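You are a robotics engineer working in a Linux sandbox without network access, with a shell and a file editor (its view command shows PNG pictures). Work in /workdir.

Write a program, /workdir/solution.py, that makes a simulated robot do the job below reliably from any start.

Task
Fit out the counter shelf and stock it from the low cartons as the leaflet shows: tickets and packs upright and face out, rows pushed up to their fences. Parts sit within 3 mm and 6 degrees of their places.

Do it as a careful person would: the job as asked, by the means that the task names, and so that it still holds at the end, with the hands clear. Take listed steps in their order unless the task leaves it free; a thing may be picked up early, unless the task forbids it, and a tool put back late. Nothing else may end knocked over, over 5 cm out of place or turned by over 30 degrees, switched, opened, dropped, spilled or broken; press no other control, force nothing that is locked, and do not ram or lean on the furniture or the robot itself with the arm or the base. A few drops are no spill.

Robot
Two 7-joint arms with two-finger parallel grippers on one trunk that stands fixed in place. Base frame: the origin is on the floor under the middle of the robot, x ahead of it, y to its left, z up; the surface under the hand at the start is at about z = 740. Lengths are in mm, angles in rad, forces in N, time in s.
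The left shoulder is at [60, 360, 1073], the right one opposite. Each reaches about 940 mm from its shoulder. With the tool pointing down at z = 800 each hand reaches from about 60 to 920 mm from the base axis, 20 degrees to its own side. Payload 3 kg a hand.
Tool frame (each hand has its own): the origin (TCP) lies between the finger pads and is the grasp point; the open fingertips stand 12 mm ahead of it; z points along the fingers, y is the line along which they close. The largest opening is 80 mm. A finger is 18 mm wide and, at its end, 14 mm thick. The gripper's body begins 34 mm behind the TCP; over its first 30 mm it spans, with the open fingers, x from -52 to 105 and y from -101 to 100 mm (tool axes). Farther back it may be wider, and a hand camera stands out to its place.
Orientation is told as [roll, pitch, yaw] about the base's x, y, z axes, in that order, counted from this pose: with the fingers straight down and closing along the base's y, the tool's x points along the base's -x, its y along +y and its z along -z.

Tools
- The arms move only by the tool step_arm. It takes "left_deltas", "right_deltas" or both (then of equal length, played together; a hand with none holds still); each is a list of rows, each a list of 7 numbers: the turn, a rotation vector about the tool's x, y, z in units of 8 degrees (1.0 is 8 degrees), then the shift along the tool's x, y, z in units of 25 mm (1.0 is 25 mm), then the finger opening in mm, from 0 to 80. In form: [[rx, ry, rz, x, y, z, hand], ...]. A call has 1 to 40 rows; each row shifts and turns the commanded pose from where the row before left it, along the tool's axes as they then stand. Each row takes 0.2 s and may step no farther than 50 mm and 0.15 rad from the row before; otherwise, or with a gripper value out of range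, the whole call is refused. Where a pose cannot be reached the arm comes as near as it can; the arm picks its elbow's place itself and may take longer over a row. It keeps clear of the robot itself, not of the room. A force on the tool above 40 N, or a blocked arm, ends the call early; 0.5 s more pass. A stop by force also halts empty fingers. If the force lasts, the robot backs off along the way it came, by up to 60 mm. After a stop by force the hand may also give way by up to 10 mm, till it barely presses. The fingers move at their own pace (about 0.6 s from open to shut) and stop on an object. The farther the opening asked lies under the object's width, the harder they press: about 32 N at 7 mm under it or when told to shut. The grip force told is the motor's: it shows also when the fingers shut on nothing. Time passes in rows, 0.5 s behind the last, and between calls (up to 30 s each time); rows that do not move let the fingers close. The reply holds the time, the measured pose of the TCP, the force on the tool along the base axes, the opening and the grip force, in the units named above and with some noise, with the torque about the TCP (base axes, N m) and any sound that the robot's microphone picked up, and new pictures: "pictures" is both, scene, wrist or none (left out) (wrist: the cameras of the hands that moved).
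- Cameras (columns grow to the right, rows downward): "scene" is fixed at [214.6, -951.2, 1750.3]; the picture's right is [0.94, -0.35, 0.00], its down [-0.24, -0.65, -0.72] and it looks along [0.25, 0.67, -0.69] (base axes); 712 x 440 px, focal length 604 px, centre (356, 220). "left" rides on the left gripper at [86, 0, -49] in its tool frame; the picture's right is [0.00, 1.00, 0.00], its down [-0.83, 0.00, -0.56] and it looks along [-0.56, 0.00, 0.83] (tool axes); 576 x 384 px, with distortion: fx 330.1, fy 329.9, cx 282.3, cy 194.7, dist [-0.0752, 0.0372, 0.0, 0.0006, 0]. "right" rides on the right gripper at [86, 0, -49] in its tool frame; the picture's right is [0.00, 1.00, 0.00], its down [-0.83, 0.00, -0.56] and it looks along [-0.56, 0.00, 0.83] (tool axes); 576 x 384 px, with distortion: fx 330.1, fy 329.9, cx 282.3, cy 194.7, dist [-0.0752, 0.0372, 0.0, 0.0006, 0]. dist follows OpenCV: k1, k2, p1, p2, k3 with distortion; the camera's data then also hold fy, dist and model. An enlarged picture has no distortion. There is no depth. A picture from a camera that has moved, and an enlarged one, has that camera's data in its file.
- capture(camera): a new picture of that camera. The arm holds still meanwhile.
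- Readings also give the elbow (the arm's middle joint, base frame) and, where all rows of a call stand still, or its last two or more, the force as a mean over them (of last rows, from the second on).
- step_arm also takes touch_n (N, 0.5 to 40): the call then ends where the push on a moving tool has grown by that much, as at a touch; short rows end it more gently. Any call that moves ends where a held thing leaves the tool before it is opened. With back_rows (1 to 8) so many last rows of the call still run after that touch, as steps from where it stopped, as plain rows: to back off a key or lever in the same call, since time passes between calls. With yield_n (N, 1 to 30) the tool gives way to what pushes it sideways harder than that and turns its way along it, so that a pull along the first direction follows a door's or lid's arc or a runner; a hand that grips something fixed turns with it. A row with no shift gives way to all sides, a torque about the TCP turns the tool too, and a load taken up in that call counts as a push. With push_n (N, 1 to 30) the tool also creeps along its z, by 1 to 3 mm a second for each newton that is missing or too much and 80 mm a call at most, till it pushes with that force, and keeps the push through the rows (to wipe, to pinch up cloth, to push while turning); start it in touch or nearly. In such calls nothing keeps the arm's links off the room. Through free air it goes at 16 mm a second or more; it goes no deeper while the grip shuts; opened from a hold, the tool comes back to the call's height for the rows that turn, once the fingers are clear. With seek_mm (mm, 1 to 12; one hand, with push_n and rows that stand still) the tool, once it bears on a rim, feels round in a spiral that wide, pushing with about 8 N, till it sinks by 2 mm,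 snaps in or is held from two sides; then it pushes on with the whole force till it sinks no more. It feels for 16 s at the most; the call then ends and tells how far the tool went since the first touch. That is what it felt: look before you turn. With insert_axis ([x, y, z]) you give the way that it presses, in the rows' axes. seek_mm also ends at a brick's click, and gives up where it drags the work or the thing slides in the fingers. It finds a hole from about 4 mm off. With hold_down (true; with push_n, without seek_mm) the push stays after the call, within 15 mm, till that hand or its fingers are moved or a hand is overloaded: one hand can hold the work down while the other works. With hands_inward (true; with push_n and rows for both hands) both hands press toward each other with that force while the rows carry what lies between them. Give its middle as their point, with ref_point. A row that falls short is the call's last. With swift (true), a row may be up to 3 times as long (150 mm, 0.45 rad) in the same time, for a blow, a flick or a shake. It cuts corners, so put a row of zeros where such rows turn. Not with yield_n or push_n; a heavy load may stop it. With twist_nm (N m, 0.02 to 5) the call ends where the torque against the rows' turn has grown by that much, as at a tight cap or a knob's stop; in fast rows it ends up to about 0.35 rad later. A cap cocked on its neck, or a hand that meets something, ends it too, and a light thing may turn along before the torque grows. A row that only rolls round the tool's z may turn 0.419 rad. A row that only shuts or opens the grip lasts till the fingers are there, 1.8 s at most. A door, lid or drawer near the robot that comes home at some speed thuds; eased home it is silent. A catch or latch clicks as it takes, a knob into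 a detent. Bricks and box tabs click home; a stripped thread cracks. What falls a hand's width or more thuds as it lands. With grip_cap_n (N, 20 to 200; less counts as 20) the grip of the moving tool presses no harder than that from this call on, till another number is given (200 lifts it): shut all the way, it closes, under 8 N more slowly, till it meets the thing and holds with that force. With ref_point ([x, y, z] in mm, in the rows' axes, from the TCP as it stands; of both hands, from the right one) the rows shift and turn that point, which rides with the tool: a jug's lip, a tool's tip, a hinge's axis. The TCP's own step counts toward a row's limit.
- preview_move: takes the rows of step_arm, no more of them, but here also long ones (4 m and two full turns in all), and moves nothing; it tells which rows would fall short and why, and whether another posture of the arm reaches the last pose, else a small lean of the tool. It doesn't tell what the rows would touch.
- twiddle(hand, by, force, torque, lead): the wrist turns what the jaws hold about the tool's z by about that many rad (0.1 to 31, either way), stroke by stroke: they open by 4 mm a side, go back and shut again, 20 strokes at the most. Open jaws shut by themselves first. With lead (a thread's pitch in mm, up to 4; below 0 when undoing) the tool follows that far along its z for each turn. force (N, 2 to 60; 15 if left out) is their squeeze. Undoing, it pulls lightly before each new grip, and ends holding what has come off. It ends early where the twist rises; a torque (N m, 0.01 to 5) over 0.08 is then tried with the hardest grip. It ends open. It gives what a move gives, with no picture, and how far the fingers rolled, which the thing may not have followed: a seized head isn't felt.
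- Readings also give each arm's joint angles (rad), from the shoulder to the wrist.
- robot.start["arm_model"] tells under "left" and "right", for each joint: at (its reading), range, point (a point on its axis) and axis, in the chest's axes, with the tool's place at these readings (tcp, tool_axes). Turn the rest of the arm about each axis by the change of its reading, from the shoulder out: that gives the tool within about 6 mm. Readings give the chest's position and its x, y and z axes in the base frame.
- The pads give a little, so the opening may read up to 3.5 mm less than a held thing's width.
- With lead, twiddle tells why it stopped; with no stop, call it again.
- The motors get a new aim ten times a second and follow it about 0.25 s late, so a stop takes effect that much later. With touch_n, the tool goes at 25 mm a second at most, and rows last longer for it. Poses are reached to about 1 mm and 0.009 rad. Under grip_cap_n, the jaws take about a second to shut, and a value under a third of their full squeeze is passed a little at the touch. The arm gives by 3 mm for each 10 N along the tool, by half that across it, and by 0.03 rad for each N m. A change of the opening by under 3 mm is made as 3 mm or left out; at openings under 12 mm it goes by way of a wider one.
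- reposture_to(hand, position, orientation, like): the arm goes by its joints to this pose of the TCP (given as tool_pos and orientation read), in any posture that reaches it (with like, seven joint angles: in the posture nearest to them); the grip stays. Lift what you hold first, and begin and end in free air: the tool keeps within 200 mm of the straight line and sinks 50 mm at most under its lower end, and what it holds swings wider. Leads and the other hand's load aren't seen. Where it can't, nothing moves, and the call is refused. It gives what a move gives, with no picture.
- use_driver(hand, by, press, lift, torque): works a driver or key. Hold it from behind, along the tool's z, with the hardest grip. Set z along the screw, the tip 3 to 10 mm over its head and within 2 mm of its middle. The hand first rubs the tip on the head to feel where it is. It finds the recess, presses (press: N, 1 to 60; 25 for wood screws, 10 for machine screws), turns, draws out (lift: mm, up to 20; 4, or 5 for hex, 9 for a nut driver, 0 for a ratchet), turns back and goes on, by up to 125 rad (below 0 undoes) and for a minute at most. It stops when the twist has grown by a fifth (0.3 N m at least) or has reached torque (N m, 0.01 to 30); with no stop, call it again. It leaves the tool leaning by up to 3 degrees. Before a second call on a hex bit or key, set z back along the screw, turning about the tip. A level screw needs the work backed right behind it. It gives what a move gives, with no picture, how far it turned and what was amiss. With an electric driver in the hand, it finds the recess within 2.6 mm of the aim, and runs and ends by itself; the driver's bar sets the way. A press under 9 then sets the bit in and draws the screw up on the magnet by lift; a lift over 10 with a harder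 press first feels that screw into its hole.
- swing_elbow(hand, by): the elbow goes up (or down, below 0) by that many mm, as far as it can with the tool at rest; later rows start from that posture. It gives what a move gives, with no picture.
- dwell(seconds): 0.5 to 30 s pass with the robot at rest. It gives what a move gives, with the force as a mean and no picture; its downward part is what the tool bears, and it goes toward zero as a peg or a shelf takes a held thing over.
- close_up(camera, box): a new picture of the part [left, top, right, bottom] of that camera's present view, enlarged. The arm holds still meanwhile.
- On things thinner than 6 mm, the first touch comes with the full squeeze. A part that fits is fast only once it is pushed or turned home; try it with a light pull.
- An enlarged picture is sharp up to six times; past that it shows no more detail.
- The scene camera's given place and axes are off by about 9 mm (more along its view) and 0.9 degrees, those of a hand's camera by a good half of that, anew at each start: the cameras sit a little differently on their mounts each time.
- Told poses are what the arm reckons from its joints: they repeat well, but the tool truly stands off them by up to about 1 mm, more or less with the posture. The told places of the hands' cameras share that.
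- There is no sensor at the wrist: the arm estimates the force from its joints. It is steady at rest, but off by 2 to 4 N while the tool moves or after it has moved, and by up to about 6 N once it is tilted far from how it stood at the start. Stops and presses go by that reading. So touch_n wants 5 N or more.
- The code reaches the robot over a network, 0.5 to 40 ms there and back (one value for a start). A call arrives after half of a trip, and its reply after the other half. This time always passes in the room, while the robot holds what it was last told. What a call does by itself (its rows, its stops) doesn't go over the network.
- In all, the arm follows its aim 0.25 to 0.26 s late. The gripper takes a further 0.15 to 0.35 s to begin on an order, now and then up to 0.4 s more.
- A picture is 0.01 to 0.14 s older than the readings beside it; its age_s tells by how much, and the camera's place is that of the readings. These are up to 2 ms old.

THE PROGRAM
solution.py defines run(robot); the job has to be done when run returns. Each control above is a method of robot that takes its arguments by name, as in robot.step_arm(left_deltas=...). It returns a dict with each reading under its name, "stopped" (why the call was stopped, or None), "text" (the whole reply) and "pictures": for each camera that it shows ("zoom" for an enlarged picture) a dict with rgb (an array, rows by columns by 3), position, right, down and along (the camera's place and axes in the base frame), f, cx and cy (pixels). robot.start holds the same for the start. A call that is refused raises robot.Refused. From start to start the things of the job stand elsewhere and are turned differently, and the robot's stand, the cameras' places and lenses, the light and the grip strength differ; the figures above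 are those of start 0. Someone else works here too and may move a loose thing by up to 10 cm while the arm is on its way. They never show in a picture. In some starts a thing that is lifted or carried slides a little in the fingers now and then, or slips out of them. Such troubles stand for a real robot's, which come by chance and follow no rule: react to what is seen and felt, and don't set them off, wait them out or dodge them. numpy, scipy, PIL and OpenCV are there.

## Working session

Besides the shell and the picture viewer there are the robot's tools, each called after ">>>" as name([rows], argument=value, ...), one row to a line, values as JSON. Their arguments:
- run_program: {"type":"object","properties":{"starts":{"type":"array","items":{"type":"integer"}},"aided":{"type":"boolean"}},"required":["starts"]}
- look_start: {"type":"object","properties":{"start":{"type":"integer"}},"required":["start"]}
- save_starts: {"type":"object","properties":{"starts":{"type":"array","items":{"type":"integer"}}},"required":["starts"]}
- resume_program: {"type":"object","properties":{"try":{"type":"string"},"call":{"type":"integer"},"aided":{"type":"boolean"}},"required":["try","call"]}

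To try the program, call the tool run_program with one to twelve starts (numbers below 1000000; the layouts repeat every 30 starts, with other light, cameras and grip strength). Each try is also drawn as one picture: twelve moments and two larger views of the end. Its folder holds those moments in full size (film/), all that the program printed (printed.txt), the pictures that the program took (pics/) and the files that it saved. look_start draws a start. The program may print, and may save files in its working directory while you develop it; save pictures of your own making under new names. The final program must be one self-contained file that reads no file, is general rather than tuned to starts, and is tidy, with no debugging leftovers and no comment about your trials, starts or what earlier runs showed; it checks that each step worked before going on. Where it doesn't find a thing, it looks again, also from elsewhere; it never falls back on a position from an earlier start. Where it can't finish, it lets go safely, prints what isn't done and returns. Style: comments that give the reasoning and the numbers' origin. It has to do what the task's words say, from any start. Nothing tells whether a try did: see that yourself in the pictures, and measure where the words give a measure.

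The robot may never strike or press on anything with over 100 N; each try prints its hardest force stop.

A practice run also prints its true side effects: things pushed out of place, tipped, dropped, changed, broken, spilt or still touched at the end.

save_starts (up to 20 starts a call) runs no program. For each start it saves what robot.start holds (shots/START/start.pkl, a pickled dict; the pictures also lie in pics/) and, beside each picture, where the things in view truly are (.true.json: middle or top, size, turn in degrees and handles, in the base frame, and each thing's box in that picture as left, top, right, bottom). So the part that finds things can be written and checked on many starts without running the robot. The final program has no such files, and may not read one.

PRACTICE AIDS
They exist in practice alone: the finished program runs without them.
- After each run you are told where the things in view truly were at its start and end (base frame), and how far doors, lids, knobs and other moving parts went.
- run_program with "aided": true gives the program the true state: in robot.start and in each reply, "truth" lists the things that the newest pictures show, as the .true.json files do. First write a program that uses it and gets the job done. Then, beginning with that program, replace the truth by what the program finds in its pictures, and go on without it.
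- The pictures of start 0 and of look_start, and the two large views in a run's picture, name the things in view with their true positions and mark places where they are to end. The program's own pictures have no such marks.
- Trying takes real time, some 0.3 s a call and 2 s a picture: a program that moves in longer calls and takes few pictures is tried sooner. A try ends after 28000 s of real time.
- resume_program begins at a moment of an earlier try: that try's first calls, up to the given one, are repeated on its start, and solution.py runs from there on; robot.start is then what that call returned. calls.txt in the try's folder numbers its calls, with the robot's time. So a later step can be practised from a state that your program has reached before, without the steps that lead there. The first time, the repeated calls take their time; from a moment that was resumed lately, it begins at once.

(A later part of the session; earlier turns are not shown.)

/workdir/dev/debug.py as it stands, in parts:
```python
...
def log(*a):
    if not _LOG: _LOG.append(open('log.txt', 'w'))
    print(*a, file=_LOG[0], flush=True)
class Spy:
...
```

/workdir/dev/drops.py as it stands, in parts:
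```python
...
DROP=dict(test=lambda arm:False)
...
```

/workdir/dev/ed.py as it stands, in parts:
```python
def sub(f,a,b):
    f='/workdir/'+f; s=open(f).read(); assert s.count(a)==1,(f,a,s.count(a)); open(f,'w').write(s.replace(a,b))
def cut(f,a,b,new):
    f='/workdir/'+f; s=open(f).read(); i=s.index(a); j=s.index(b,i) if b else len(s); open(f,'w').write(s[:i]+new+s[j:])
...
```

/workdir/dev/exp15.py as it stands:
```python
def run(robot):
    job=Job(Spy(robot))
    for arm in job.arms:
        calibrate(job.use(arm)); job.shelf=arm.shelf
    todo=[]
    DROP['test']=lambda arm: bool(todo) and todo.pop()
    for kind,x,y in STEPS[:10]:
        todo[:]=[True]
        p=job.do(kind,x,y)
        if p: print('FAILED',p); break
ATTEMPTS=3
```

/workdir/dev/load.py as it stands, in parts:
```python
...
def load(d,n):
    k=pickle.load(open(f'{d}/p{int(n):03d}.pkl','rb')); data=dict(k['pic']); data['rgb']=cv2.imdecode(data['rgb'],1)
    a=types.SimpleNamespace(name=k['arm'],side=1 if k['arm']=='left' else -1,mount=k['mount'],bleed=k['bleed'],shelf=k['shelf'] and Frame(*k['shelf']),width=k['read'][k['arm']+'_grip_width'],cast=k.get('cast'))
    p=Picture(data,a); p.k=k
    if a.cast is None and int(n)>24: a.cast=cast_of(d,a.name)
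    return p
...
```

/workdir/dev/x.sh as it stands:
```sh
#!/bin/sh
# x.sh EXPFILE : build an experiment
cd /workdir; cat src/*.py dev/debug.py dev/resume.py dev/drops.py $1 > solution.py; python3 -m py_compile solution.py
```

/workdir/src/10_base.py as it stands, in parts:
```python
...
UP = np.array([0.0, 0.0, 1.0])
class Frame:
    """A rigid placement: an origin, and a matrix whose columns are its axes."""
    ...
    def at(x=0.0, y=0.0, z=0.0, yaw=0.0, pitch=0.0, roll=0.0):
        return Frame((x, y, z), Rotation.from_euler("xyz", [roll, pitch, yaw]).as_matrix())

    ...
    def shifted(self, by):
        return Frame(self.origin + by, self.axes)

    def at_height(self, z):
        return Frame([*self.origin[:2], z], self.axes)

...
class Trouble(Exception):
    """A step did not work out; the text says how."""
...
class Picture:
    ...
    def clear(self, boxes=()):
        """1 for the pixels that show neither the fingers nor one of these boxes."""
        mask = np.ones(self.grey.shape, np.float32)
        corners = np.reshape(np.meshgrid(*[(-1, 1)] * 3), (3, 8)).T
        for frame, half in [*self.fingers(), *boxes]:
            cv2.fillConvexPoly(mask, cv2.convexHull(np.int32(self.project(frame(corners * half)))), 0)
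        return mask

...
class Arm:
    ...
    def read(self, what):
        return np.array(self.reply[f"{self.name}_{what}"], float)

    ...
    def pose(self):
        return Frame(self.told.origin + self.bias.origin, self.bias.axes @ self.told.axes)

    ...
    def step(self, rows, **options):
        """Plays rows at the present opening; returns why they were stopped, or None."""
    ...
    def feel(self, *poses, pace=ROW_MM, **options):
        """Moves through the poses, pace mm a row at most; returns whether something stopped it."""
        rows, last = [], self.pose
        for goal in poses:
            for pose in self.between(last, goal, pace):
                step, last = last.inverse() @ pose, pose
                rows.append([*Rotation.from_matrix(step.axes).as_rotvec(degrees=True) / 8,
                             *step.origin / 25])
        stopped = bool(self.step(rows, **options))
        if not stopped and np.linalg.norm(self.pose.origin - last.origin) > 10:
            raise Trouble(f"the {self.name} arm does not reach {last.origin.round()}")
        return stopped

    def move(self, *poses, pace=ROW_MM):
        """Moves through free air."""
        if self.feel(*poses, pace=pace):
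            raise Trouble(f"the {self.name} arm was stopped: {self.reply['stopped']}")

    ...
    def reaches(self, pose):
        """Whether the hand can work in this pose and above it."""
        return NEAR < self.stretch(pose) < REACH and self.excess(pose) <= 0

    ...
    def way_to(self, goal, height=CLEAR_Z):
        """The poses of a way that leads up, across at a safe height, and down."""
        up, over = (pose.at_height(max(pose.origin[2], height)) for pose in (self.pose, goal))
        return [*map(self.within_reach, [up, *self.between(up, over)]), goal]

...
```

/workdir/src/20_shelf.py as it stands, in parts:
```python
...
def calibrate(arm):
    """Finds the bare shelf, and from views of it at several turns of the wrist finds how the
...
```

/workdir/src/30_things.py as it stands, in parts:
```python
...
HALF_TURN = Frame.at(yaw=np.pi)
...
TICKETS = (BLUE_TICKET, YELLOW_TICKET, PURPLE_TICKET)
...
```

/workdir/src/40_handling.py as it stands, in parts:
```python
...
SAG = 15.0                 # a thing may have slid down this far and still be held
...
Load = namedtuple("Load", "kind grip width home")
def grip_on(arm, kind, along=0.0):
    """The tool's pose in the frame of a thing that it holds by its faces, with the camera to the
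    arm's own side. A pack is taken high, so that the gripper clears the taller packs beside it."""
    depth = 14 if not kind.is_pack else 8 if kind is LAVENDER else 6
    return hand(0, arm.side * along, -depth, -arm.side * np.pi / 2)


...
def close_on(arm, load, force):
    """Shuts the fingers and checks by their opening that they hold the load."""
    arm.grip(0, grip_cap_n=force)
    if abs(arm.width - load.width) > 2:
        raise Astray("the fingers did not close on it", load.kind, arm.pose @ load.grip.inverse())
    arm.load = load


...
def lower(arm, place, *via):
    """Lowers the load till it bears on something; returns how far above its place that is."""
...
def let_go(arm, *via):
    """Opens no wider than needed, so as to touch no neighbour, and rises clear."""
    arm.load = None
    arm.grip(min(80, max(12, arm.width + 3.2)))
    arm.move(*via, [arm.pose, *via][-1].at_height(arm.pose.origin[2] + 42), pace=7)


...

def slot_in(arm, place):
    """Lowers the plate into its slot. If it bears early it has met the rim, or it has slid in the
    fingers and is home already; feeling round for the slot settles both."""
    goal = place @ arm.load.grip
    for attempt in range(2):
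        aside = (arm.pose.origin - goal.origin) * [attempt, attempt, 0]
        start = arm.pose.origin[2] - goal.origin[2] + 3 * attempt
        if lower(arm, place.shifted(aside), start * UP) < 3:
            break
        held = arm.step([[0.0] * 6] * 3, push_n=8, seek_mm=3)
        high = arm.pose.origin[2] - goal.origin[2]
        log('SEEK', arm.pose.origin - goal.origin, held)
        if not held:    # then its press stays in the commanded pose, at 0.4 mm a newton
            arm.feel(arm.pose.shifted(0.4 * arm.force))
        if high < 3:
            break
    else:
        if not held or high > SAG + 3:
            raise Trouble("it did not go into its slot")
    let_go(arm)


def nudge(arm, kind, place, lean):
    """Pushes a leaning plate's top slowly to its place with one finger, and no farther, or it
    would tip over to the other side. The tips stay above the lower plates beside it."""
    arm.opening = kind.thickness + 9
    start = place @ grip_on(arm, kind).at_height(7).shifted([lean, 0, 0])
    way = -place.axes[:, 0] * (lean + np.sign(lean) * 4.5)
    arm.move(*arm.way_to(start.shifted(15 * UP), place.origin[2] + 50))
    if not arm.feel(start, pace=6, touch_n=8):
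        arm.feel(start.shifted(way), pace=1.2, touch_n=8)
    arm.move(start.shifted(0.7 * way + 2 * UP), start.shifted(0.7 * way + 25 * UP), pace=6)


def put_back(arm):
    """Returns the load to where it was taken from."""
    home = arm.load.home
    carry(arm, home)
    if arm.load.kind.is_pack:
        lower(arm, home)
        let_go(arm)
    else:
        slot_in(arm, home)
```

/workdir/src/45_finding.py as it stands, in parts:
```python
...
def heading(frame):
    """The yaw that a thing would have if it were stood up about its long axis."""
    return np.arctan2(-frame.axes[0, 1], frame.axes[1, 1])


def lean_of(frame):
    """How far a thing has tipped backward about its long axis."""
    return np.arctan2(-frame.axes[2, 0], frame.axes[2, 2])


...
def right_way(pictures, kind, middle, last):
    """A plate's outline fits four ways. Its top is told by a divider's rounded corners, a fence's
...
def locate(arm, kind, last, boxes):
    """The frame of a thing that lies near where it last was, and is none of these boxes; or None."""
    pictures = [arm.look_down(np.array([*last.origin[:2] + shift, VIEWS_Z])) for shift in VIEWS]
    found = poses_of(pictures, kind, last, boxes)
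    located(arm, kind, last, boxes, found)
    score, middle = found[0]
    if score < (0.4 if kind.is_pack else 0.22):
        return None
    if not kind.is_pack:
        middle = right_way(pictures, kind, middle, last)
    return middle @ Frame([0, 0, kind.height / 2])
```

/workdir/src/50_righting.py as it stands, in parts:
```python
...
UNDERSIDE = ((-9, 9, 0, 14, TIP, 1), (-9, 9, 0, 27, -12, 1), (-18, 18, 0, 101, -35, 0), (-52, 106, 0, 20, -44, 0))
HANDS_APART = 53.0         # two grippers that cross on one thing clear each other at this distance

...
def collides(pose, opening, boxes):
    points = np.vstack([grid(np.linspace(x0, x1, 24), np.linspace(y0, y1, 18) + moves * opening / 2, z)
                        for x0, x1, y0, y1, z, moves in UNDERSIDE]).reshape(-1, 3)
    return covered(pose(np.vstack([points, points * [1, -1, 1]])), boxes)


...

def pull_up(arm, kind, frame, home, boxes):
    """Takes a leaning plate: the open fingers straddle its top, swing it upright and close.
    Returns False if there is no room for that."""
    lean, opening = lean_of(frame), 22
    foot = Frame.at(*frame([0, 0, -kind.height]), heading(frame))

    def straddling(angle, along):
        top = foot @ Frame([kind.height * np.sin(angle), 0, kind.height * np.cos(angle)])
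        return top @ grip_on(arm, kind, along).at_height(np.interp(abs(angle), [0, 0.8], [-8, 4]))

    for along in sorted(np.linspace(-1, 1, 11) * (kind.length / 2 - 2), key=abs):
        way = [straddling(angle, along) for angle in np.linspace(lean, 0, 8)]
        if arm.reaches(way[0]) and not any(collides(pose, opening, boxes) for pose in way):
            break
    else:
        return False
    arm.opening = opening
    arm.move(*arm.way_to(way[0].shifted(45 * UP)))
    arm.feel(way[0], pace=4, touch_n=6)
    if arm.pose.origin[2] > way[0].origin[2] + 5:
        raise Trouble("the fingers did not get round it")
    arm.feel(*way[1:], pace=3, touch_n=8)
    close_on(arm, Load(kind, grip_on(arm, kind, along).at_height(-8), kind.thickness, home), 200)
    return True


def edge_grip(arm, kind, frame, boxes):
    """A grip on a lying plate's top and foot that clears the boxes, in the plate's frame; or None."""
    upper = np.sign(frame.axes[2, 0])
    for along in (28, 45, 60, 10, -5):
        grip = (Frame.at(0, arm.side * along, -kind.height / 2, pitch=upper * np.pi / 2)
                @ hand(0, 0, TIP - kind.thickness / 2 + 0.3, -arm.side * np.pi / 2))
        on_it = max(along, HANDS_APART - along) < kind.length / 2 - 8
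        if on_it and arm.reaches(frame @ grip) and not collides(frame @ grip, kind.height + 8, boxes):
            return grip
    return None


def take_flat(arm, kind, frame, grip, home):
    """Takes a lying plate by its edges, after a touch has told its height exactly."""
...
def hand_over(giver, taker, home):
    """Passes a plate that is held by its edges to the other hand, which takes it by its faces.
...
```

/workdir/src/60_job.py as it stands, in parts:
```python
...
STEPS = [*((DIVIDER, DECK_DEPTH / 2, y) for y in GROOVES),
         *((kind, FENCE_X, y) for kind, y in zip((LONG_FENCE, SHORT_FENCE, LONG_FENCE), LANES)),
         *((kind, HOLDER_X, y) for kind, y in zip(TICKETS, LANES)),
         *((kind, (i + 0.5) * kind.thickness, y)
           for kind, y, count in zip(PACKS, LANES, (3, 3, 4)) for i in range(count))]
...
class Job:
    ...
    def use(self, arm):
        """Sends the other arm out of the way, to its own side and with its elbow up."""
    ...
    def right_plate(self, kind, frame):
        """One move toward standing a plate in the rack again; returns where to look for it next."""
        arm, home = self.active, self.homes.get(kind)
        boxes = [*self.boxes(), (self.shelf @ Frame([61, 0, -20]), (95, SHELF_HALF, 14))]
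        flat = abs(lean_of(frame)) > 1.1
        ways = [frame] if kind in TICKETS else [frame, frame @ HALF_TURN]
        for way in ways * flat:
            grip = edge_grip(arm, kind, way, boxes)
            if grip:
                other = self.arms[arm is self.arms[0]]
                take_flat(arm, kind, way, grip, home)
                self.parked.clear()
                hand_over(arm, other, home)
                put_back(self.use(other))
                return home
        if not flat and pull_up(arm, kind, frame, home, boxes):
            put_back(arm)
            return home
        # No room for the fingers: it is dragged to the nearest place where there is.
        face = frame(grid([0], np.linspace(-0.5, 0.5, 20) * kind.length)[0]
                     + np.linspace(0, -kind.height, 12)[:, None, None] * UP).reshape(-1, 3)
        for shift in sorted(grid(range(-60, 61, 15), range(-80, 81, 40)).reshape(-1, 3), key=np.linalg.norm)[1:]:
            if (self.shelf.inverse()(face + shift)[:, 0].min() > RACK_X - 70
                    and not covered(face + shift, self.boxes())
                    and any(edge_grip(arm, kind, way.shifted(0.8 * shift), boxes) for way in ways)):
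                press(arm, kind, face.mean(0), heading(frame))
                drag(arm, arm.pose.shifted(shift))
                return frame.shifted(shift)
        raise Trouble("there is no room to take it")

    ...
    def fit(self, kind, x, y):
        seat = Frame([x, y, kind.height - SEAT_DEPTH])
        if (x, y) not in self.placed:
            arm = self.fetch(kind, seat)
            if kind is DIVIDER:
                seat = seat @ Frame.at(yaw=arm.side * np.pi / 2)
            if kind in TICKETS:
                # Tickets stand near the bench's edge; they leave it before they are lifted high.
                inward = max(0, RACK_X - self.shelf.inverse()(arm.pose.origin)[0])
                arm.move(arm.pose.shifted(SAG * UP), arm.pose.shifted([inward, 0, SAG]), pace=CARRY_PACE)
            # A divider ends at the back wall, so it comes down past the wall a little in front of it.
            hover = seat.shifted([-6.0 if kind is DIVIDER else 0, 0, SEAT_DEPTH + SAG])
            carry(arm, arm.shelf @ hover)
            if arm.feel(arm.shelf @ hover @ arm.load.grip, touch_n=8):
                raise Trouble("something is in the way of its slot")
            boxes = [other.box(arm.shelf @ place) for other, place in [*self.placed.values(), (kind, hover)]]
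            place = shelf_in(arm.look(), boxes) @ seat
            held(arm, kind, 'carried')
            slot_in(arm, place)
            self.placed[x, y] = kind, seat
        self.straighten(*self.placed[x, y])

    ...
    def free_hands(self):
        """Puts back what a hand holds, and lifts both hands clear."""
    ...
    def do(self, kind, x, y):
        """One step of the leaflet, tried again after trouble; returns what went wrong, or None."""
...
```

```bash
cd /workdir && cat dev/debug.py dev/ed.py dev/resume.py dev/mo.py; ls; ls runs 2>/dev/null | tail
```

```text
# ---- development wrapper (not part of the final program)
import pickle as _pk, time as _tm
np.set_printoptions(precision=2, suppress=True, linewidth=200)
_LOG = []
def log(*a):
    if not _LOG: _LOG.append(open('log.txt', 'w'))
    print(*a, file=_LOG[0], flush=True)
class Spy:
    def __init__(s, robot):
        s.r = robot; s.start = robot.start; s.Refused = robot.Refused; s.n = 0; s.truths = []; s.truth = robot.start.get('truth')
    def __getattr__(s, name):
        f = getattr(s.r, name)
        def g(**k):
            r = f(**k); s.n += 1
            if r.get('truth'): s.truth = r['truth']
            if r.get('pictures'): s.truths = s.truths[-5:]+[r.get('truth') or []]
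            if name == 'step_arm':
                for h in ('left', 'right'):
                    if h + '_deltas' in k:
                        o = {a: b for a, b in k.items() if 'deltas' not in a}
                        extra = [l for l in r['text'].split('\n') if not l.startswith(('left_', 'right_', 'chest', 'clock', 'left joints', 'right joints', 'head', 'stops so'))]
                        log(f"   #{s.n} t{r['clock']} {h[0]} n{len(k[h+'_deltas'])} {r[h+'_tool_pos']} {r[h+'_orientation']} F{r[h+'_contact_force']} w{r[h+'_grip_width']}/{k[h+'_deltas'][-1][6]:.0f} g{r[h+'_grip_force']}", o or '', ' '.join(extra)[:230])
            else: log(f"   #{s.n} {name}", r.get(k.get('hand','')+'_joint angles'))
            return r
        return g
_look = Arm.look
def _look2(self):
    p = _look(self); keep(p); return p
def keep(p, data=None):
    a = p.arm
    data = dict(data or a.reply['pictures'][a.name]); data['rgb'] = cv2.imencode('.png', np.asarray(data['rgb'], np.uint8))[1]
    _pk.dump(dict(pic=data, arm=a.name, cast=a.cast, mount=a.mount, bleed=getattr(a, 'bleed', 0.2), shelf=a.shelf and (a.shelf.origin, a.shelf.axes), truth=a.robot.truth,
                  read={k: v for k, v in a.reply.items() if k not in ('pictures', 'text', 'truth')}), open(f'p{a.robot.n:03d}.pkl', 'wb'))
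Arm.look = _look2

_NAMES={'divider':'lane','long fence':'long','short fence':'short'}
def _true(arm, kind, near):
    nm=_NAMES.get(kind.name,kind.name.split()[0])
    T=[t for t in (arm.robot.truth or []) if t['name'].startswith(nm) and np.linalg.norm(t['centre']-near)<60]
    return min(T,key=lambda t:np.linalg.norm(t['centre']-near)) if T else None
def true_of(arm, kind, frame):
    c=frame([0,0,-kind.height/2]); t=_true(arm,kind,c)
    return t and f"err {c-t['centre']} yaw {t['yaw']+90} tilt {t['tilt']}"
def held(arm, kind, tag):
    f=arm.pose@arm.load.grip.inverse()@Frame([0,0,-kind.height/2]); t=_true(arm,kind,f.origin)
    log('HELD',tag,arm.robot.n,kind.name,t and f"{f.inverse()(t['centre'])} tilt {t['tilt']}")
def lane(arm, kind):
    log('LANE',[(x['name'][:3],arm.shelf.inverse()(x['centre']).round(1).tolist(),x['yaw'],x['tilt']) for x in arm.robot.truth or [] if x['name'][:4]==kind.name[:4] and abs(x['centre'][1]-arm.shelf.origin[1])<200])
def located(arm, kind, last, boxes, found):
    n=arm.robot.n; nm=_NAMES.get(kind.name,kind.name.split()[0])
    T={tuple(t['centre']):t for tr in arm.robot.truths[-5:] for t in tr if t['name'].startswith(nm)}
    T=[t for t in T.values() if t['tilt']>8 or all(np.linalg.norm(t['centre']-b[0].origin)>12 for b in boxes)]
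    t=min(T,key=lambda t:np.linalg.norm((t['centre']-last.origin)[:2])) if T else None
    if t and t['tilt']<8 and np.linalg.norm((t['centre']-last.origin)[:2])>150: t=None
    _pk.dump(dict(kind=kind.name,last=(last.origin,last.axes),boxes=[(f.origin,f.axes,h) for f,h in boxes],truth=t),open(f'loc{n:04d}.pk','wb'))
    s,f=found[0]; e=Rotation.from_matrix(f.axes).as_euler('ZXY',True)
    msg=f"  L{n} {s:.2f}/{found[1][0] if found[1:] else 0:.2f} {f.origin.round().astype(int)} {e.round().astype(int)} "+(f"err {(f.origin-t['centre']).round().astype(int)} y{t['yaw']+90:.0f} t{t['tilt']}" if t else '')
    log(msg); print(msg) if abs(wrap(e[2],180))>10 or s<.3 else None
_run=run
def run(robot): _run(Spy(robot))
def sub(f,a,b):
    f='/workdir/'+f; s=open(f).read(); assert s.count(a)==1,(f,a,s.count(a)); open(f,'w').write(s.replace(a,b))
def cut(f,a,b,new):
    f='/workdir/'+f; s=open(f).read(); i=s.index(a); j=s.index(b,i) if b else len(s); open(f,'w').write(s[:i]+new+s[j:])
B,SH,T,H,J='src/10_base.py','src/20_shelf.py','src/30_things.py','src/40_handling.py','src/60_job.py'
# ---- resume harness: RESUME=(run dir, call) set before this file
import glob as _gl
def resumed(robot):
    robot = Spy(robot)
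    pics = {}
    for h in ('left', 'right'):
        r = robot.r.capture(camera=h); pics[h] = r['pictures'][h]
    robot.start = dict(robot.start); robot.start.update({k: v for k, v in r.items() if k != 'pictures'}); robot.start['pictures'] = pics
    robot.n = RESUME[1] + 2
    job = Job(robot)
    for f in sorted(_gl.glob(f'/workdir/runs/{RESUME[0]}/p*.pkl')):
        k = _pk.load(open(f, 'rb')); a = job.arms[k['arm'] == 'right']
        if k['shelf']: a.mount, a.bleed, a.shelf = k['mount'], k['bleed'], Frame(*k['shelf'])
        a.cast=k.get('cast',np.ones(3))
    for a in job.arms: a.opening = min(80, a.width) if a.read('grip_force') < 5 else 0
    job.shelf = job.arms[1].shelf
    return job
import sys,glob,cv2,pickle,numpy as np
d=sys.argv[1]; cols=int(sys.argv[2]); ims=[]
for n in sys.argv[3:]:
    if '/' in n: d=n; continue
    im=cv2.imdecode(pickle.load(open(f'{d}/p{int(n):03d}.pkl','rb'))['pic']['rgb'],1); im=cv2.resize(im[::-1,::-1,::-1],(576,384)).copy(); cv2.putText(im,n,(5,375),0,.7,(0,255,255),2); ims.append(im)
while len(ims)%cols: ims.append(0*ims[0])
cv2.imwrite('view/a.jpg',np.vstack([np.hstack(ims[i:i+cols]) for i in range(0,len(ims),cols)]),[1,92])
__pycache__
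build.sh
dev
pics
runs
shots
solution.py
src
start0
view
037_start69
038_start69
039_start11
040_start68
040_start69
041_start66
042_start69
043_start66
043_start69
043_start71
```

```bash
cd /workdir && python3 - <<'E'
exec(open('dev/ed.py').read())
sub(J,"for way in ways * flat:","for way in ways if flat else ():")
E
dev/x.sh dev/exp15.py
```

```text
(no output)
```

>>> run_program(starts=[66,69,71], aided=true)

```text
start 66: the program ran to its end; ended at 285 s after 150 calls; force stops 0; side effects: none; picture: runs/044_start66/film.png
truly, at the start (base frame, mm): lane divider middle [363.0, 164.0, 774.0], turned -91.0 degrees; lane divider middle [359.0, -36.0, 774.0], turned -91.0 degrees; lane divider middle [394.0, 163.0, 774.0], turned -91.0 degrees; lane divider middle [390.0, -37.0, 774.0], turned -91.0 degrees; long front fence middle [333.0, 213.0, 767.0], turned -91.0 degrees; blue price ticket middle [296.0, -60.0, 771.0], turned -91.0 degrees; short front fence middle [330.0, 65.0, 767.0], turned -91.0 degrees; yellow price ticket middle [301.0, 190.0, 771.0], turned -91.0 degrees; long front fence middle [327.0, -84.0, 767.0], turned -91.0 degrees; purple price ticket middle [299.0, 65.0, 771.0], turned -91.0 degrees; lavender wipes pack middle [423.0, 395.0, 787.0], turned -88.0 degrees; pocket wipes pack middle [486.0, 396.0, 777.0], turned -91.0 degrees; travel wipes pack middle [549.0, 397.0, 776.0], turned -88.0 degrees; lavender wipes pack middle [612.0, 398.0, 787.0], turned 90.0 degrees; pocket wipes pack middle [674.0, 399.0, 777.0], turned -87.0 degrees; travel wipes pack middle [323.0, -278.0, 776.0], turned -93.0 degrees
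truly, at the end (base frame, mm): lane divider middle [541.0, 254.0, 784.0], turned 0.0 degrees; lane divider middle [375.0, -37.0, 776.0], turned -91.0 degrees; lane divider middle [543.0, 106.0, 784.0], turned 0.0 degrees; lane divider middle [393.0, -37.0, 774.0], turned -91.0 degrees; blue price ticket middle [298.0, -60.0, 771.0], turned -91.0 degrees; short front fence middle [330.0, 64.0, 767.0], turned -91.0 degrees; long front fence middle [328.0, -85.0, 767.0], turned -91.0 degrees; purple price ticket middle [299.0, 65.0, 771.0], turned -91.0 degrees; lavender wipes pack middle [423.0, 395.0, 787.0], turned -88.0 degrees; pocket wipes pack middle [486.0, 396.0, 777.0], turned -91.0 degrees; travel wipes pack middle [549.0, 397.0, 776.0], turned -88.0 degrees; lavender wipes pack middle [612.0, 398.0, 787.0], turned 90.0 degrees; pocket wipes pack middle [674.0, 399.0, 777.0], turned -87.0 degrees; travel wipes pack middle [323.0, -278.0, 776.0], turned -93.0 degrees; lavender wipes pack middle [386.0, -283.0, 787.0], turned -96.0 degrees; pocket wipes pack middle [449.0, -288.0, 777.0], turned 87.0 degrees
36 divider 75.0 204.0 drop
83 divider 75.0 56.0 drop
128 divider 75.0 -56.0 drop
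  L139 0.67/0.00 [376 -38 782] [179   0 -41] err [ 1 -1  6] y-1 t35
139 divider 75.0 -56.0 there is no room to take it
  L150 0.72/0.00 [376 -38 783] [  -1    0 -140] err [ 1 -1  7] y-1 t35
150 divider 75.0 -56.0 there is no room to take it
FAILED there is no room to take it

start 69: the program ran to its end; ended at 260 s after 116 calls; force stops 0; side effects: lanes divider is still touched; picture: runs/044_start69/film.png
truly, at the start (base frame, mm): lane divider middle [463.0, 157.0, 774.0], turned -90.0 degrees; lane divider middle [462.0, -43.0, 774.0], turned -90.0 degrees; lane divider middle [494.0, 156.0, 774.0], turned -90.0 degrees; lane divider middle [493.0, -44.0, 774.0], turned -90.0 degrees; long front fence middle [432.0, 206.0, 767.0], turned -90.0 degrees; blue price ticket middle [400.0, -68.0, 771.0], turned -90.0 degrees; short front fence middle [432.0, 57.0, 767.0], turned -90.0 degrees; yellow price ticket middle [401.0, 182.0, 771.0], turned -90.0 degrees; long front fence middle [431.0, -92.0, 767.0], turned -90.0 degrees; purple price ticket middle [401.0, 57.0, 771.0], turned -90.0 degrees; lavender wipes pack middle [442.0, 386.0, 787.0], turned -87.0 degrees; pocket wipes pack middle [505.0, 388.0, 777.0], turned -90.0 degrees; travel wipes pack middle [568.0, 390.0, 776.0], turned -87.0 degrees; lavender wipes pack middle [631.0, 392.0, 787.0], turned 91.0 degrees; pocket wipes pack middle [694.0, 394.0, 777.0], turned -86.0 degrees; travel wipes pack middle [468.0, -303.0, 776.0], turned -82.0 degrees
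truly, at the end (base frame, mm): lane divider middle [462.0, 155.0, 775.0], turned -90.0 degrees; lane divider middle [461.0, -50.0, 774.0], turned -90.0 degrees; lane divider middle [642.0, 254.0, 784.0], turned 0.0 degrees; lane divider middle [492.0, -50.0, 774.0], turned -90.0 degrees; blue price ticket middle [402.0, -75.0, 771.0], turned -90.0 degrees; short front fence middle [430.0, 50.0, 767.0], turned -90.0 degrees; yellow price ticket middle [399.0, 175.0, 771.0], turned -90.0 degrees; long front fence middle [430.0, -99.0, 767.0], turned -90.0 degrees; purple price ticket middle [402.0, 50.0, 771.0], turned -90.0 degrees; lavender wipes pack middle [442.0, 386.0, 787.0], turned -87.0 degrees; pocket wipes pack middle [505.0, 388.0, 777.0], turned -90.0 degrees; travel wipes pack middle [568.0, 390.0, 776.0], turned -87.0 degrees; lavender wipes pack middle [631.0, 392.0, 787.0], turned 91.0 degrees; pocket wipes pack middle [694.0, 394.0, 777.0], turned -86.0 degrees; travel wipes pack middle [468.0, -303.0, 776.0], turned -82.0 degrees; lavender wipes pack middle [531.0, -296.0, 787.0], turned -86.0 degrees
36 divider 75.0 204.0 drop
81 divider 75.0 56.0 drop
  L92 0.75/0.21 [443 157 777] [  0   0 -39] err [1 1 2] y0 t41
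106 divider 75.0 56.0 it did not go into its slot
116 divider 75.0 56.0 it did not go into its slot
FAILED it did not go into its slot

start 71: the program ran to its end; ended at 137 s after 66 calls; force stops 0; side effects: none; picture: runs/044_start71/film.png
truly, at the start (base frame, mm): lane divider middle [517.0, 237.0, 774.0], turned -93.0 degrees; lane divider middle [507.0, 38.0, 774.0], turned -93.0 degrees; lane divider middle [548.0, 236.0, 774.0], turned -93.0 degrees; lane divider middle [538.0, 36.0, 774.0], turned -93.0 degrees; long front fence middle [489.0, 288.0, 767.0], turned -93.0 degrees; blue price ticket middle [443.0, 16.0, 771.0], turned -93.0 degrees; short front fence middle [481.0, 139.0, 767.0], turned -93.0 degrees; yellow price ticket middle [456.0, 265.0, 771.0], turned -93.0 degrees; long front fence middle [473.0, -10.0, 767.0], turned -93.0 degrees; purple price ticket middle [450.0, 141.0, 771.0], turned -93.0 degrees; lavender wipes pack middle [593.0, 481.0, 787.0], turned -76.0 degrees; pocket wipes pack middle [654.0, 494.0, 777.0], turned -79.0 degrees; travel wipes pack middle [716.0, 508.0, 776.0], turned -76.0 degrees; lavender wipes pack middle [777.0, 522.0, 787.0], turned 102.0 degrees; pocket wipes pack middle [839.0, 535.0, 777.0], turned -75.0 degrees; travel wipes pack middle [533.0, -187.0, 776.0], turned -92.0 degrees
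truly, at the end (base frame, mm): lane divider middle [545.0, 240.0, 776.0], turned -95.0 degrees; lane divider middle [514.0, 38.0, 774.0], turned -95.0 degrees; lane divider middle [562.0, 235.0, 775.0], turned -95.0 degrees; lane divider middle [545.0, 35.0, 774.0], turned -95.0 degrees; long front fence middle [504.0, 288.0, 767.0], turned -95.0 degrees; blue price ticket middle [450.0, 18.0, 771.0], turned -94.0 degrees; short front fence middle [491.0, 140.0, 767.0], turned -94.0 degrees; yellow price ticket middle [469.0, 267.0, 771.0], turned -95.0 degrees; long front fence middle [479.0, -9.0, 767.0], turned -95.0 degrees; purple price ticket middle [460.0, 142.0, 771.0], turned -94.0 degrees; pocket wipes pack middle [654.0, 494.0, 777.0], turned -79.0 degrees; travel wipes pack middle [716.0, 508.0, 776.0], turned -76.0 degrees; lavender wipes pack middle [777.0, 522.0, 787.0], turned 102.0 degrees; pocket wipes pack middle [839.0, 535.0, 777.0], turned -75.0 degrees; travel wipes pack middle [533.0, -187.0, 776.0], turned -92.0 degrees; lavender wipes pack middle [596.0, -190.0, 787.0], turned -95.0 degrees
36 divider 75.0 204.0 drop
  L47 0.61/0.00 [534 238 784] [-3  0 41] err [2 1 8] y-3 t35
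51 divider 75.0 204.0 the left arm does not reach [520. 318. 796.]
  L62 0.62/0.47 [543 240 781] [176  -2 139] err [2 0 5] y-4 t35
66 divider 75.0 204.0 the left arm does not reach [512. 200. 797.]
FAILED the left arm does not reach [512. 200. 797.]
```

```bash
cd /workdir && for r in 044_start69 ; do sed -n '/#92 /,/#116 /p' runs/$r/log.txt | cut -c1-260; done; echo; sed -n '/#47 /,/#53 /p' runs/044_start71/log.txt | cut -c1-330;  sed -n '/#62 /,/#67 /p' runs/044_start71/log.txt | cut -c1-330; python3 dev/mo.py runs/044_start66 3 135 136 138 runs/044_start69 88 runs/044_start71 43 58
```

```text
   #92 t158.9 l n1 [455.7, 42.3, 904.8] [-0.001, 0.599, -1.571] F[0.6, -0.7, -1.1] w80.0/80 g0.0 {'pictures': 'wrist'} 
  L92 0.75/0.21 [443 157 777] [  0   0 -39] err [1 1 2] y0 t41
way [-0.  1.  0.] [-0.6 -0.   0.8] -0.27
way [-0.  1.  0.] [ 0.6  0.  -0.8] -0.68
way [ 0. -1. -0.] [-0.6 -0.   0.8] -0.27
way [ 0. -1. -0.] [ 0.6  0.  -0.8] -0.68
   #93 t163.2 l n8 [424.6, 126.7, 846.6] [0.002, -0.003, -1.565] F[-0.7, -0.2, 1.3] w22.2/22 g0.1  
   #94 t166.1 l n12 [424.7, 127.6, 801.1] [0.002, -0.003, -1.565] F[-0.9, -0.3, 0.9] w22.2/22 g0.2 {'touch_n': 6} 
   #95 t169.4 l n14 [460.0, 127.8, 802.4] [-0.005, 0.002, -1.566] F[-0.9, -0.9, 0.3] w22.2/22 g0.0 {'touch_n': 8} 
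   #96 t170.7 l n2 [460.0, 127.8, 802.5] [-0.005, 0.002, -1.566] F[-0.8, -0.9, 0.6] w3.1/0 g28.6 {'grip_cap_n': 200} 
   #97 t171.9 l n3 [459.3, 128.3, 874.2] [-0.007, 0.002, -1.564] F[0.7, 0.4, -0.4] w3.1/0 g27.6  
   #98 t172.6 l n1 [460.2, 127.5, 874.2] [0.002, -0.003, -1.564] F[-0.1, 0.2, -0.8] w3.1/0 g27.9  
   #99 t175.9 l n3 [458.5, 127.4, 808.8] [0.009, 0.004, -1.571] F[-0.1, 0.1, -0.2] w3.1/0 g28.1 {'touch_n': 7} 
   #100 t177.6 l n10 [459.0, 127.6, 802.2] [0.0, 0.002, -1.571] F[-0.4, 0.8, 2.1] w3.1/0 g27.6 {'touch_n': 5.5} stopped in row 6 (left hand): the force on the tool changed by as much as was asked; the commanded pose now lies on the row's line, as far along as 
touch [-0.1  -0.14  8.83]
   #101 t194.5 l n3 [459.6, 124.4, 802.1] [0.004, 0.002, -1.557] F[0.4, 0.5, 5.5] w3.3/0 g27.5 {'push_n': 8, 'seek_mm': 3} the left tool went since the first touch: [0.6, -3.2, 0.1]
SEEK [ 0.5  -3.34  8.73] None
   #102 t195.2 l n1 [459.0, 125.1, 802.2] [0.003, 0.002, -1.567] F[0.2, -0.9, 0.6] w3.1/0 g28.3  
   #103 t196.1 l n2 [458.8, 124.9, 805.1] [-0.009, -0.002, -1.567] F[-0.7, -1.0, 1.4] w3.1/0 g28.8 {'touch_n': 7} 
   #104 t197.4 l n8 [459.3, 125.0, 802.1] [-0.009, 0.0, -1.567] F[0.7, -0.2, 1.6] w3.1/0 g27.9 {'touch_n': 5.5} stopped in row 4 (left hand): the force on the tool changed by as much as was asked; the commanded pose now lies on the row's line, as far along as 
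touch [ 0.3  -0.1   8.73]
   #105 t214.6 l n3 [460.2, 122.0, 802.3] [0.005, 0.0, -1.58] F[1.4, 1.8, 7.8] w3.1/0 g27.9 {'push_n': 8, 'seek_mm': 3} the left tool went since the first touch: [0.5, -2.7, 0.0]
SEEK [ 1.1  -5.74  8.93] None
   #106 t215.3 l n1 [459.6, 122.7, 802.3] [-0.005, -0.002, -1.569] F[1.9, -0.7, 0.6] w3.1/0 g28.2  
TROUBLE it did not go into its slot
===== divider 75.0 56.0
   #107 t216.4 l n3 [458.8, 123.4, 874.2] [-0.007, -0.002, -1.571] F[-0.3, -0.1, -0.7] w3.1/0 g28.4  
   #108 t217.1 l n1 [459.3, 127.1, 874.6] [0.005, 0.0, -1.571] F[0.6, 0.2, 0.2] w3.1/0 g27.7  
   #109 t220.4 l n3 [458.6, 127.6, 808.4] [0.003, 0.0, -1.562] F[-0.1, 0.1, -0.5] w3.1/0 g28.3 {'touch_n': 7} 
   #110 t222.1 l n10 [459.5, 127.8, 802.3] [0.003, 0.0, -1.562] F[-0.6, -0.7, 1.8] w3.1/0 g27.7 {'touch_n': 5.5} stopped in row 6 (left hand): the force on the tool changed by as much as was asked; the commanded pose now lies on the row's line, as far along as
touch [0.4  0.06 8.93]
   #111 t239.2 l n3 [462.5, 127.4, 802.3] [-0.002, 0.0, -1.566] F[-2.0, -0.5, 6.8] w3.1/0 g28.3 {'push_n': 8, 'seek_mm': 3} the left tool went since the first touch: [2.7, -0.5, 0.0]
SEEK [ 3.4  -0.34  8.93] None
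   #112 t239.9 l n1 [461.3, 127.4, 802.2] [-0.002, 0.0, -1.567] F[-0.5, 0.2, 0.2] w3.1/0 g27.4  
   #113 t240.8 l n2 [461.0, 126.7, 805.2] [-0.002, 0.002, -1.567] F[0.7, -0.2, -1.4] w3.1/0 g27.9 {'touch_n': 7} 
   #114 t242.1 l n8 [461.3, 127.3, 802.3] [-0.002, 0.002, -1.567] F[1.0, -0.8, 1.0] w3.1/0 g28.7 {'touch_n': 5.5} stopped in row 4 (left hand): the force on the tool changed by as much as was asked; the commanded pose now lies on the row's line, as far along a
touch [ 0.   -0.1   8.93]
   #115 t259.0 l n3 [462.5, 124.5, 802.4] [0.01, 0.0, -1.567] F[1.8, 3.2, 8.8] w3.1/0 g28.0 {'push_n': 8, 'seek_mm': 3} the left tool went since the first touch: [1.2, -2.4, 0.0]
SEEK [ 3.4  -3.24  9.03] None
   #116 t259.7 l n1 [462.1, 125.9, 803.1] [0.004, 0.004, -1.569] F[0.0, -0.1, -0.4] w3.1/0 g28.1  

   #47 t86.7 l n1 [515.6, 120.4, 901.7] [0.002, 0.599, -1.571] F[-1.1, -0.4, 0.6] w79.9/80 g0.1 {'pictures': 'wrist'} 
  L47 0.61/0.00 [534 238 784] [-3  0 41] err [2 1 8] y-3 t35
way [ 0.1  1.  -0. ] [ 0.6 -0.   0.8] -0.4
way [ 0.1  1.  -0. ] [-0.6  0.  -0.8] -0.54
way [-0.1 -1.   0. ] [ 0.6 -0.   0.8] -0.4
way [-0.1 -1.   0. ] [-0.6  0.  -0.8] -0.54
   #48 t93.2 l n18 [533.4, 236.0, 870.8] [0.0, -0.002, -0.049] F[-0.4, -0.4, 0.5] w37.7/37 g0.0  
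   #49 t96.2 l n2 [534.7, 236.4, 806.6] [0.0, -0.002, -0.051] F[-1.0, 0.3, 2.5] w37.7/37 g0.1 {'touch_n': 7} 
   #50 t98.5 l n13 [534.3, 236.6, 795.3] [-0.002, -0.002, -0.051] F[-2.2, -0.6, 1.2] w37.7/37 g0.3 {'touch_n': 5} stopped in row 8 (left hand): the force on the tool changed by as much as was asked; the commanded pose now lies on the row's line, as far along as the tool got
   #51 t104.6 l n28 [519.3, 316.0, 769.5] [-0.002, -0.002, -0.049] F[-1.3, -0.1, 1.0] w37.7/37 g0.0 {'push_n': 5} 
TROUBLE the left arm does not reach [520. 318. 796.]
===== divider 75.0 204.0
   #52 t107.3 l n11 [519.6, 315.7, 899.3] [-0.002, -0.003, -0.051] F[-0.2, 1.3, 1.7] w37.7/38 g0.1  
   #53 t111.8 l n18 [531.6, 189.6, 901.8] [-0.005, 0.599, -1.581] F[-0.9, 0.6, 0.5] w79.9/80 g0.1  
   #62 t122.1 l n1 [532.1, 119.9, 901.4] [0.002, 0.597, -1.574] F[-2.0, 0.6, 1.8] w79.9/80 g0.0 {'pictures': 'wrist'} 
  L62 0.62/0.47 [543 240 781] [176  -2 139] err [2 0 5] y-4 t35
way [-0.1 -1.  -0. ] [-0.6  0.1 -0.8] -0.58
way [-0.1 -1.  -0. ] [ 0.6 -0.1  0.8] -0.44
way [0.1 1.  0. ] [-0.6  0.1 -0.8] -0.58
way [0.1 1.  0. ] [ 0.6 -0.1  0.8] -0.44
   #63 t127.9 l n17 [542.6, 238.9, 870.0] [0.002, 0.002, -0.073] F[-1.6, -0.6, 0.3] w37.7/37 g0.0  
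   #64 t131.0 l n2 [542.4, 239.5, 805.1] [0.0, -0.005, -0.073] F[-0.8, 1.4, 1.6] w37.7/37 g0.0 {'touch_n': 7} 
   #65 t132.8 l n14 [541.5, 239.4, 796.8] [-0.002, -0.005, -0.075] F[-2.2, 0.7, 2.2] w37.7/37 g0.0 {'touch_n': 5} stopped in row 6 (left hand): the force on the tool changed by as much as was asked; the commanded pose now lies on the row's line, as far along as the tool got
   #66 t136.7 l n17 [512.5, 198.9, 776.6] [0.0, -0.005, -0.075] F[-0.5, 1.6, 0.8] w37.7/37 g0.0 {'push_n': 5} 
TROUBLE the left arm does not reach [512. 200. 797.]Traceback (most recent call last):
  File "/workdir/dev/mo.py", line 5, in <module>
    im=cv2.imdecode(pickle.load(open(f'{d}/p{int(n):03d}.pkl','rb'))['pic']['rgb'],1); im=cv2.resize(im[::-1,::-1,::-1],(576,384)).copy(); cv2.putText(im,n,(5,375),0,.7,(0,255,255),2); ims.append(im)
                                ~~~~^^^^^^^^^^^^^^^^^^^^^^^^^^^^^^^
FileNotFoundError: [Errno 2] No such file or directory: 'runs/044_start66/p136.pkl'
```

View /workdir/view/a.jpg

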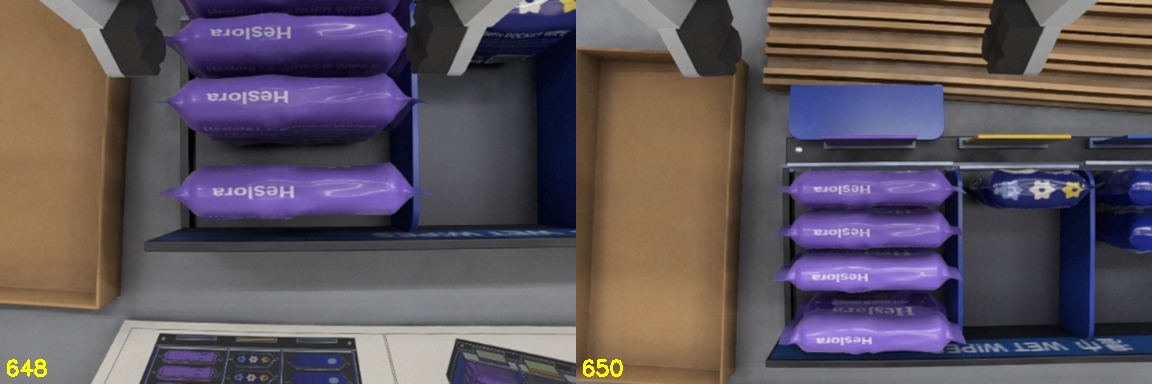

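```bash
cd /workdir && ls runs/044_start66/p1[34]*.pkl runs/044_start69/p0[89]*.pkl runs/044_start71/p0[345]*.pkl | xargs -n1 basename | tr '\n' ' '; python3 dev/mo.py runs/044_start66 3 131 133 137 runs/044_start69 84 runs/044_start71 39 41
```

```text
p131.pkl p133.pkl p135.pkl p137.pkl p139.pkl p142.pkl p144.pkl p146.pkl p148.pkl p084.pkl p086.pkl p088.pkl p090.pkl p092.pkl p030.pkl p039.pkl p041.pkl p043.pkl p045.pkl p047.pkl p054.pkl p056.pkl p058.pkl 
```

View /workdir/view/a.jpg

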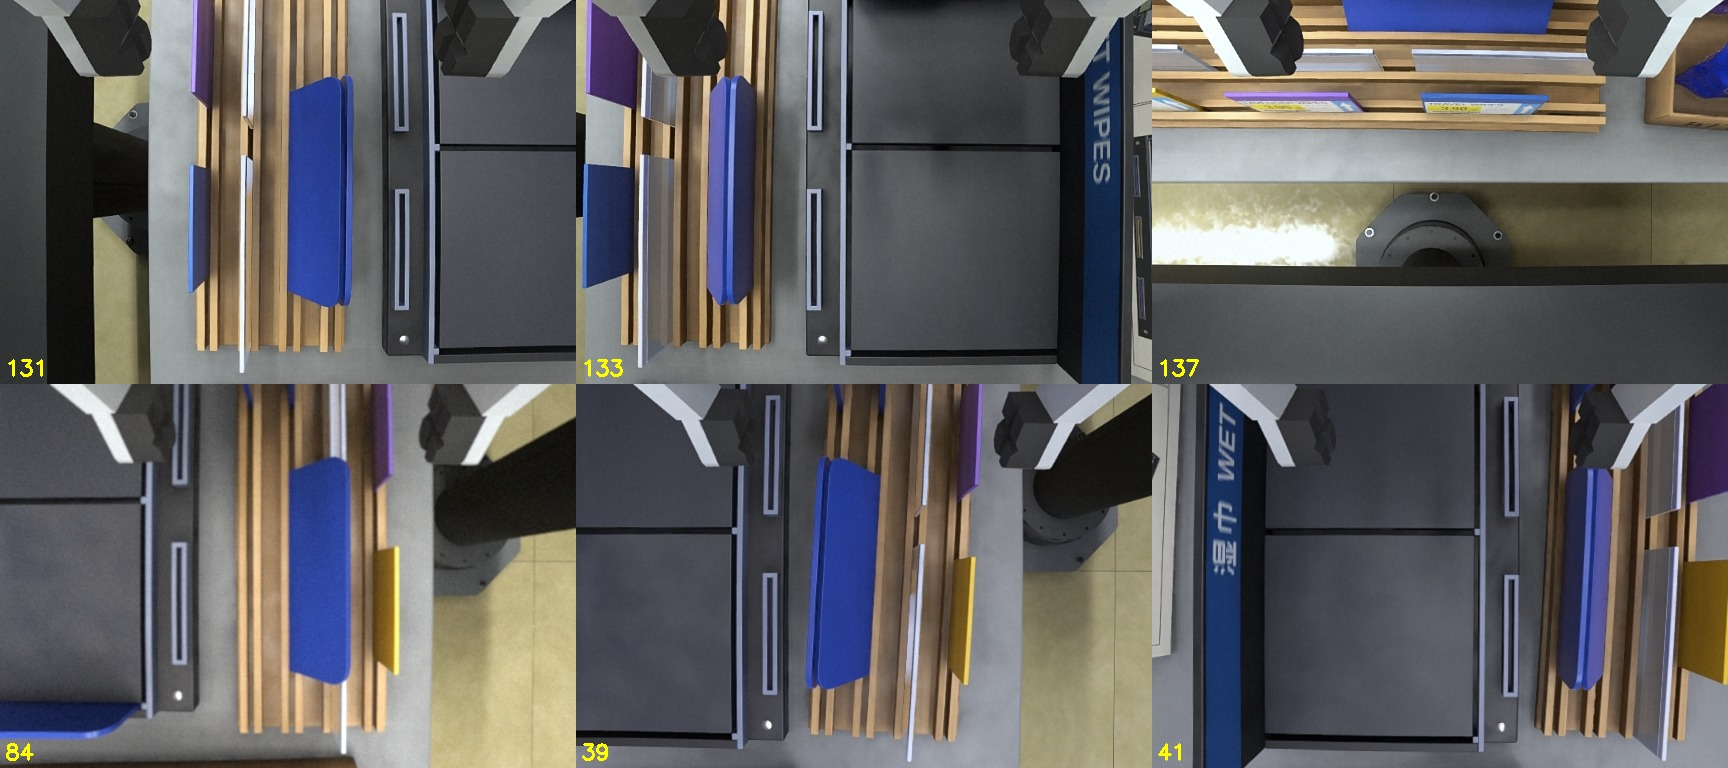

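```bash
cd /workdir && cat >> dev/ed.py <<'E'
F,R='src/45_finding.py','src/50_righting.py'
E
python3 - <<'E'
exec(open('dev/ed.py').read())
sub(B,"        if not stopped and np.linalg.norm(self.pose.origin - last.origin) > 10:","        if not stopped and \"push_n\" not in options and np.linalg.norm(self.pose.origin - last.origin) > 10:")
cut(H,"def slot_in(","def nudge(",'''def slot_in(arm, place, attempts):
    """Lowers the plate into a slot; returns whether it is in. If it bears early it has met the rim,
    or it has slid in the fingers and is home already; feeling round for the slot settles both."""
    goal = place @ arm.load.grip
    for attempt in range(attempts):
        aside = (arm.pose.origin - goal.origin) * [attempt, attempt, 0]
        start = arm.pose.origin[2] - goal.origin[2] + 3 * attempt
        if lower(arm, place.shifted(aside), start * UP) < 3:
            return True
        caught = arm.step([[0.0] * 6] * 3, push_n=8, seek_mm=3)
        high = arm.pose.origin[2] - goal.origin[2]
        log('SEEK', arm.pose.origin - goal.origin, caught)
        if not caught:    # then its press stays in the commanded pose, at 0.4 mm a newton
            arm.feel(arm.pose.shifted(0.4 * arm.force))
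        if high < 3:
            return True
    return caught and high < SAG + 3


''')
cut(H,"    if arm.load.kind.is_pack:\n        lower(arm, home)",None,'''    if arm.load.kind.is_pack:
        lower(arm, home)
    else:
        slot_in(arm, home, 1)
    let_go(arm)
''')
sub(J,"            slot_in(arm, place)\n","""            if not slot_in(arm, place, 2):
                raise Trouble("it did not go into its slot")
            let_go(arm)
""")
cut(R,"def pull_up(","def edge_grip(",'''def sweep(arm, way):
    """Lowers the open fingers at the start of the way and moves them slowly along it."""
    arm.opening = STRADDLE
    arm.move(*arm.way_to(way[0].shifted(45 * UP)))
    arm.feel(way[0], pace=4, touch_n=6)
    if arm.pose.origin[2] > way[0].origin[2] + 6:
        raise Trouble("the fingers did not get round it")
    arm.feel(*way[1:], pace=3, touch_n=8)


def pull_up(arm, kind, frame, home, boxes):
    """Takes a leaning plate: the open fingers straddle its top, swing it upright and close. If its
    top lies against another plate, it is only shoved along so that one end comes free."""
    lean = lean_of(frame)
    foot = Frame.at(*frame([0, 0, -kind.height]), heading(frame))

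    def straddling(angle, along):
        top = foot @ Frame([kind.height * np.sin(angle), 0, kind.height * np.cos(angle)])
        return top @ grip_on(arm, kind, along).at_height(np.interp(abs(angle), [0, 0.8], [-12, 4]))

    def free(way):
        return arm.reaches(way[0]) and not any(collides(pose, STRADDLE, boxes) for pose in way)

    for along in sorted(np.linspace(-1, 1, 31) * (kind.length / 2 - 6), key=abs):
        way = [straddling(angle, along) for angle in np.linspace(lean, 0, 8)]
        if free(way):
            sweep(arm, way)
            return close_on(arm, Load(kind, grip_on(arm, kind, along).at_height(-8), kind.thickness, home), 200)
    for end in (1, -1):
        way = [straddling(lean, end * (kind.length / 2 + past)).shifted(-12 * UP) for past in (20, -21)]
        if free(way[:1]):
            return sweep(arm, [*way, way[1].shifted((way[0].origin - way[1].origin) / 10 + 8 * UP)])
    raise Trouble("there is no room to take it")


''')
sub(R,"HANDS_APART = 53.0 ","STRADDLE = 22.0            # an opening that takes in a leaning plate's top\nHANDS_APART = 53.0 ")
sub(F,"        middle = right_way(pictures, kind, middle, last)\n","        # A plate's colour bleeds over its outline, which makes it look about 4 mm nearer.\n        middle = right_way(pictures, kind, middle, last).shifted(-4 * UP)\n")
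cut(J,"        flat = abs(lean_of(frame)) > 1.1","        # No room for the fingers: it",'''        if abs(lean_of(frame)) < 1.1:
            pull_up(arm, kind, frame, home, boxes)
            if not arm.load:
                return frame
            put_back(arm)
            return home
        ways = [frame] if kind in TICKETS else [frame, frame @ HALF_TURN]
        for way in ways:
            grip = edge_grip(arm, kind, way, boxes)
            if grip:
                other = self.arms[arm is self.arms[0]]
                take_flat(arm, kind, way, grip, home)
                self.parked.clear()
                hand_over(arm, other, home)
                put_back(self.use(other))
                return home
''')
E
cat > dev/exp15.py <<'E'
def run(robot):
    job=Job(Spy(robot))
    for arm in job.arms:
        calibrate(job.use(arm)); job.shelf=arm.shelf
    todo=[]
    DROP['test']=lambda arm: bool(todo) and todo.pop()
    bad=0
    for kind,x,y in STEPS[:10]:
        todo[:]=[True]
        p=job.do(kind,x,y)
        if p:
            print('FAILED',p); bad+=1; job.free_hands()
            if bad>1: break
ATTEMPTS=3
E
dev/x.sh dev/exp15.py
```

```text
(no output)
```

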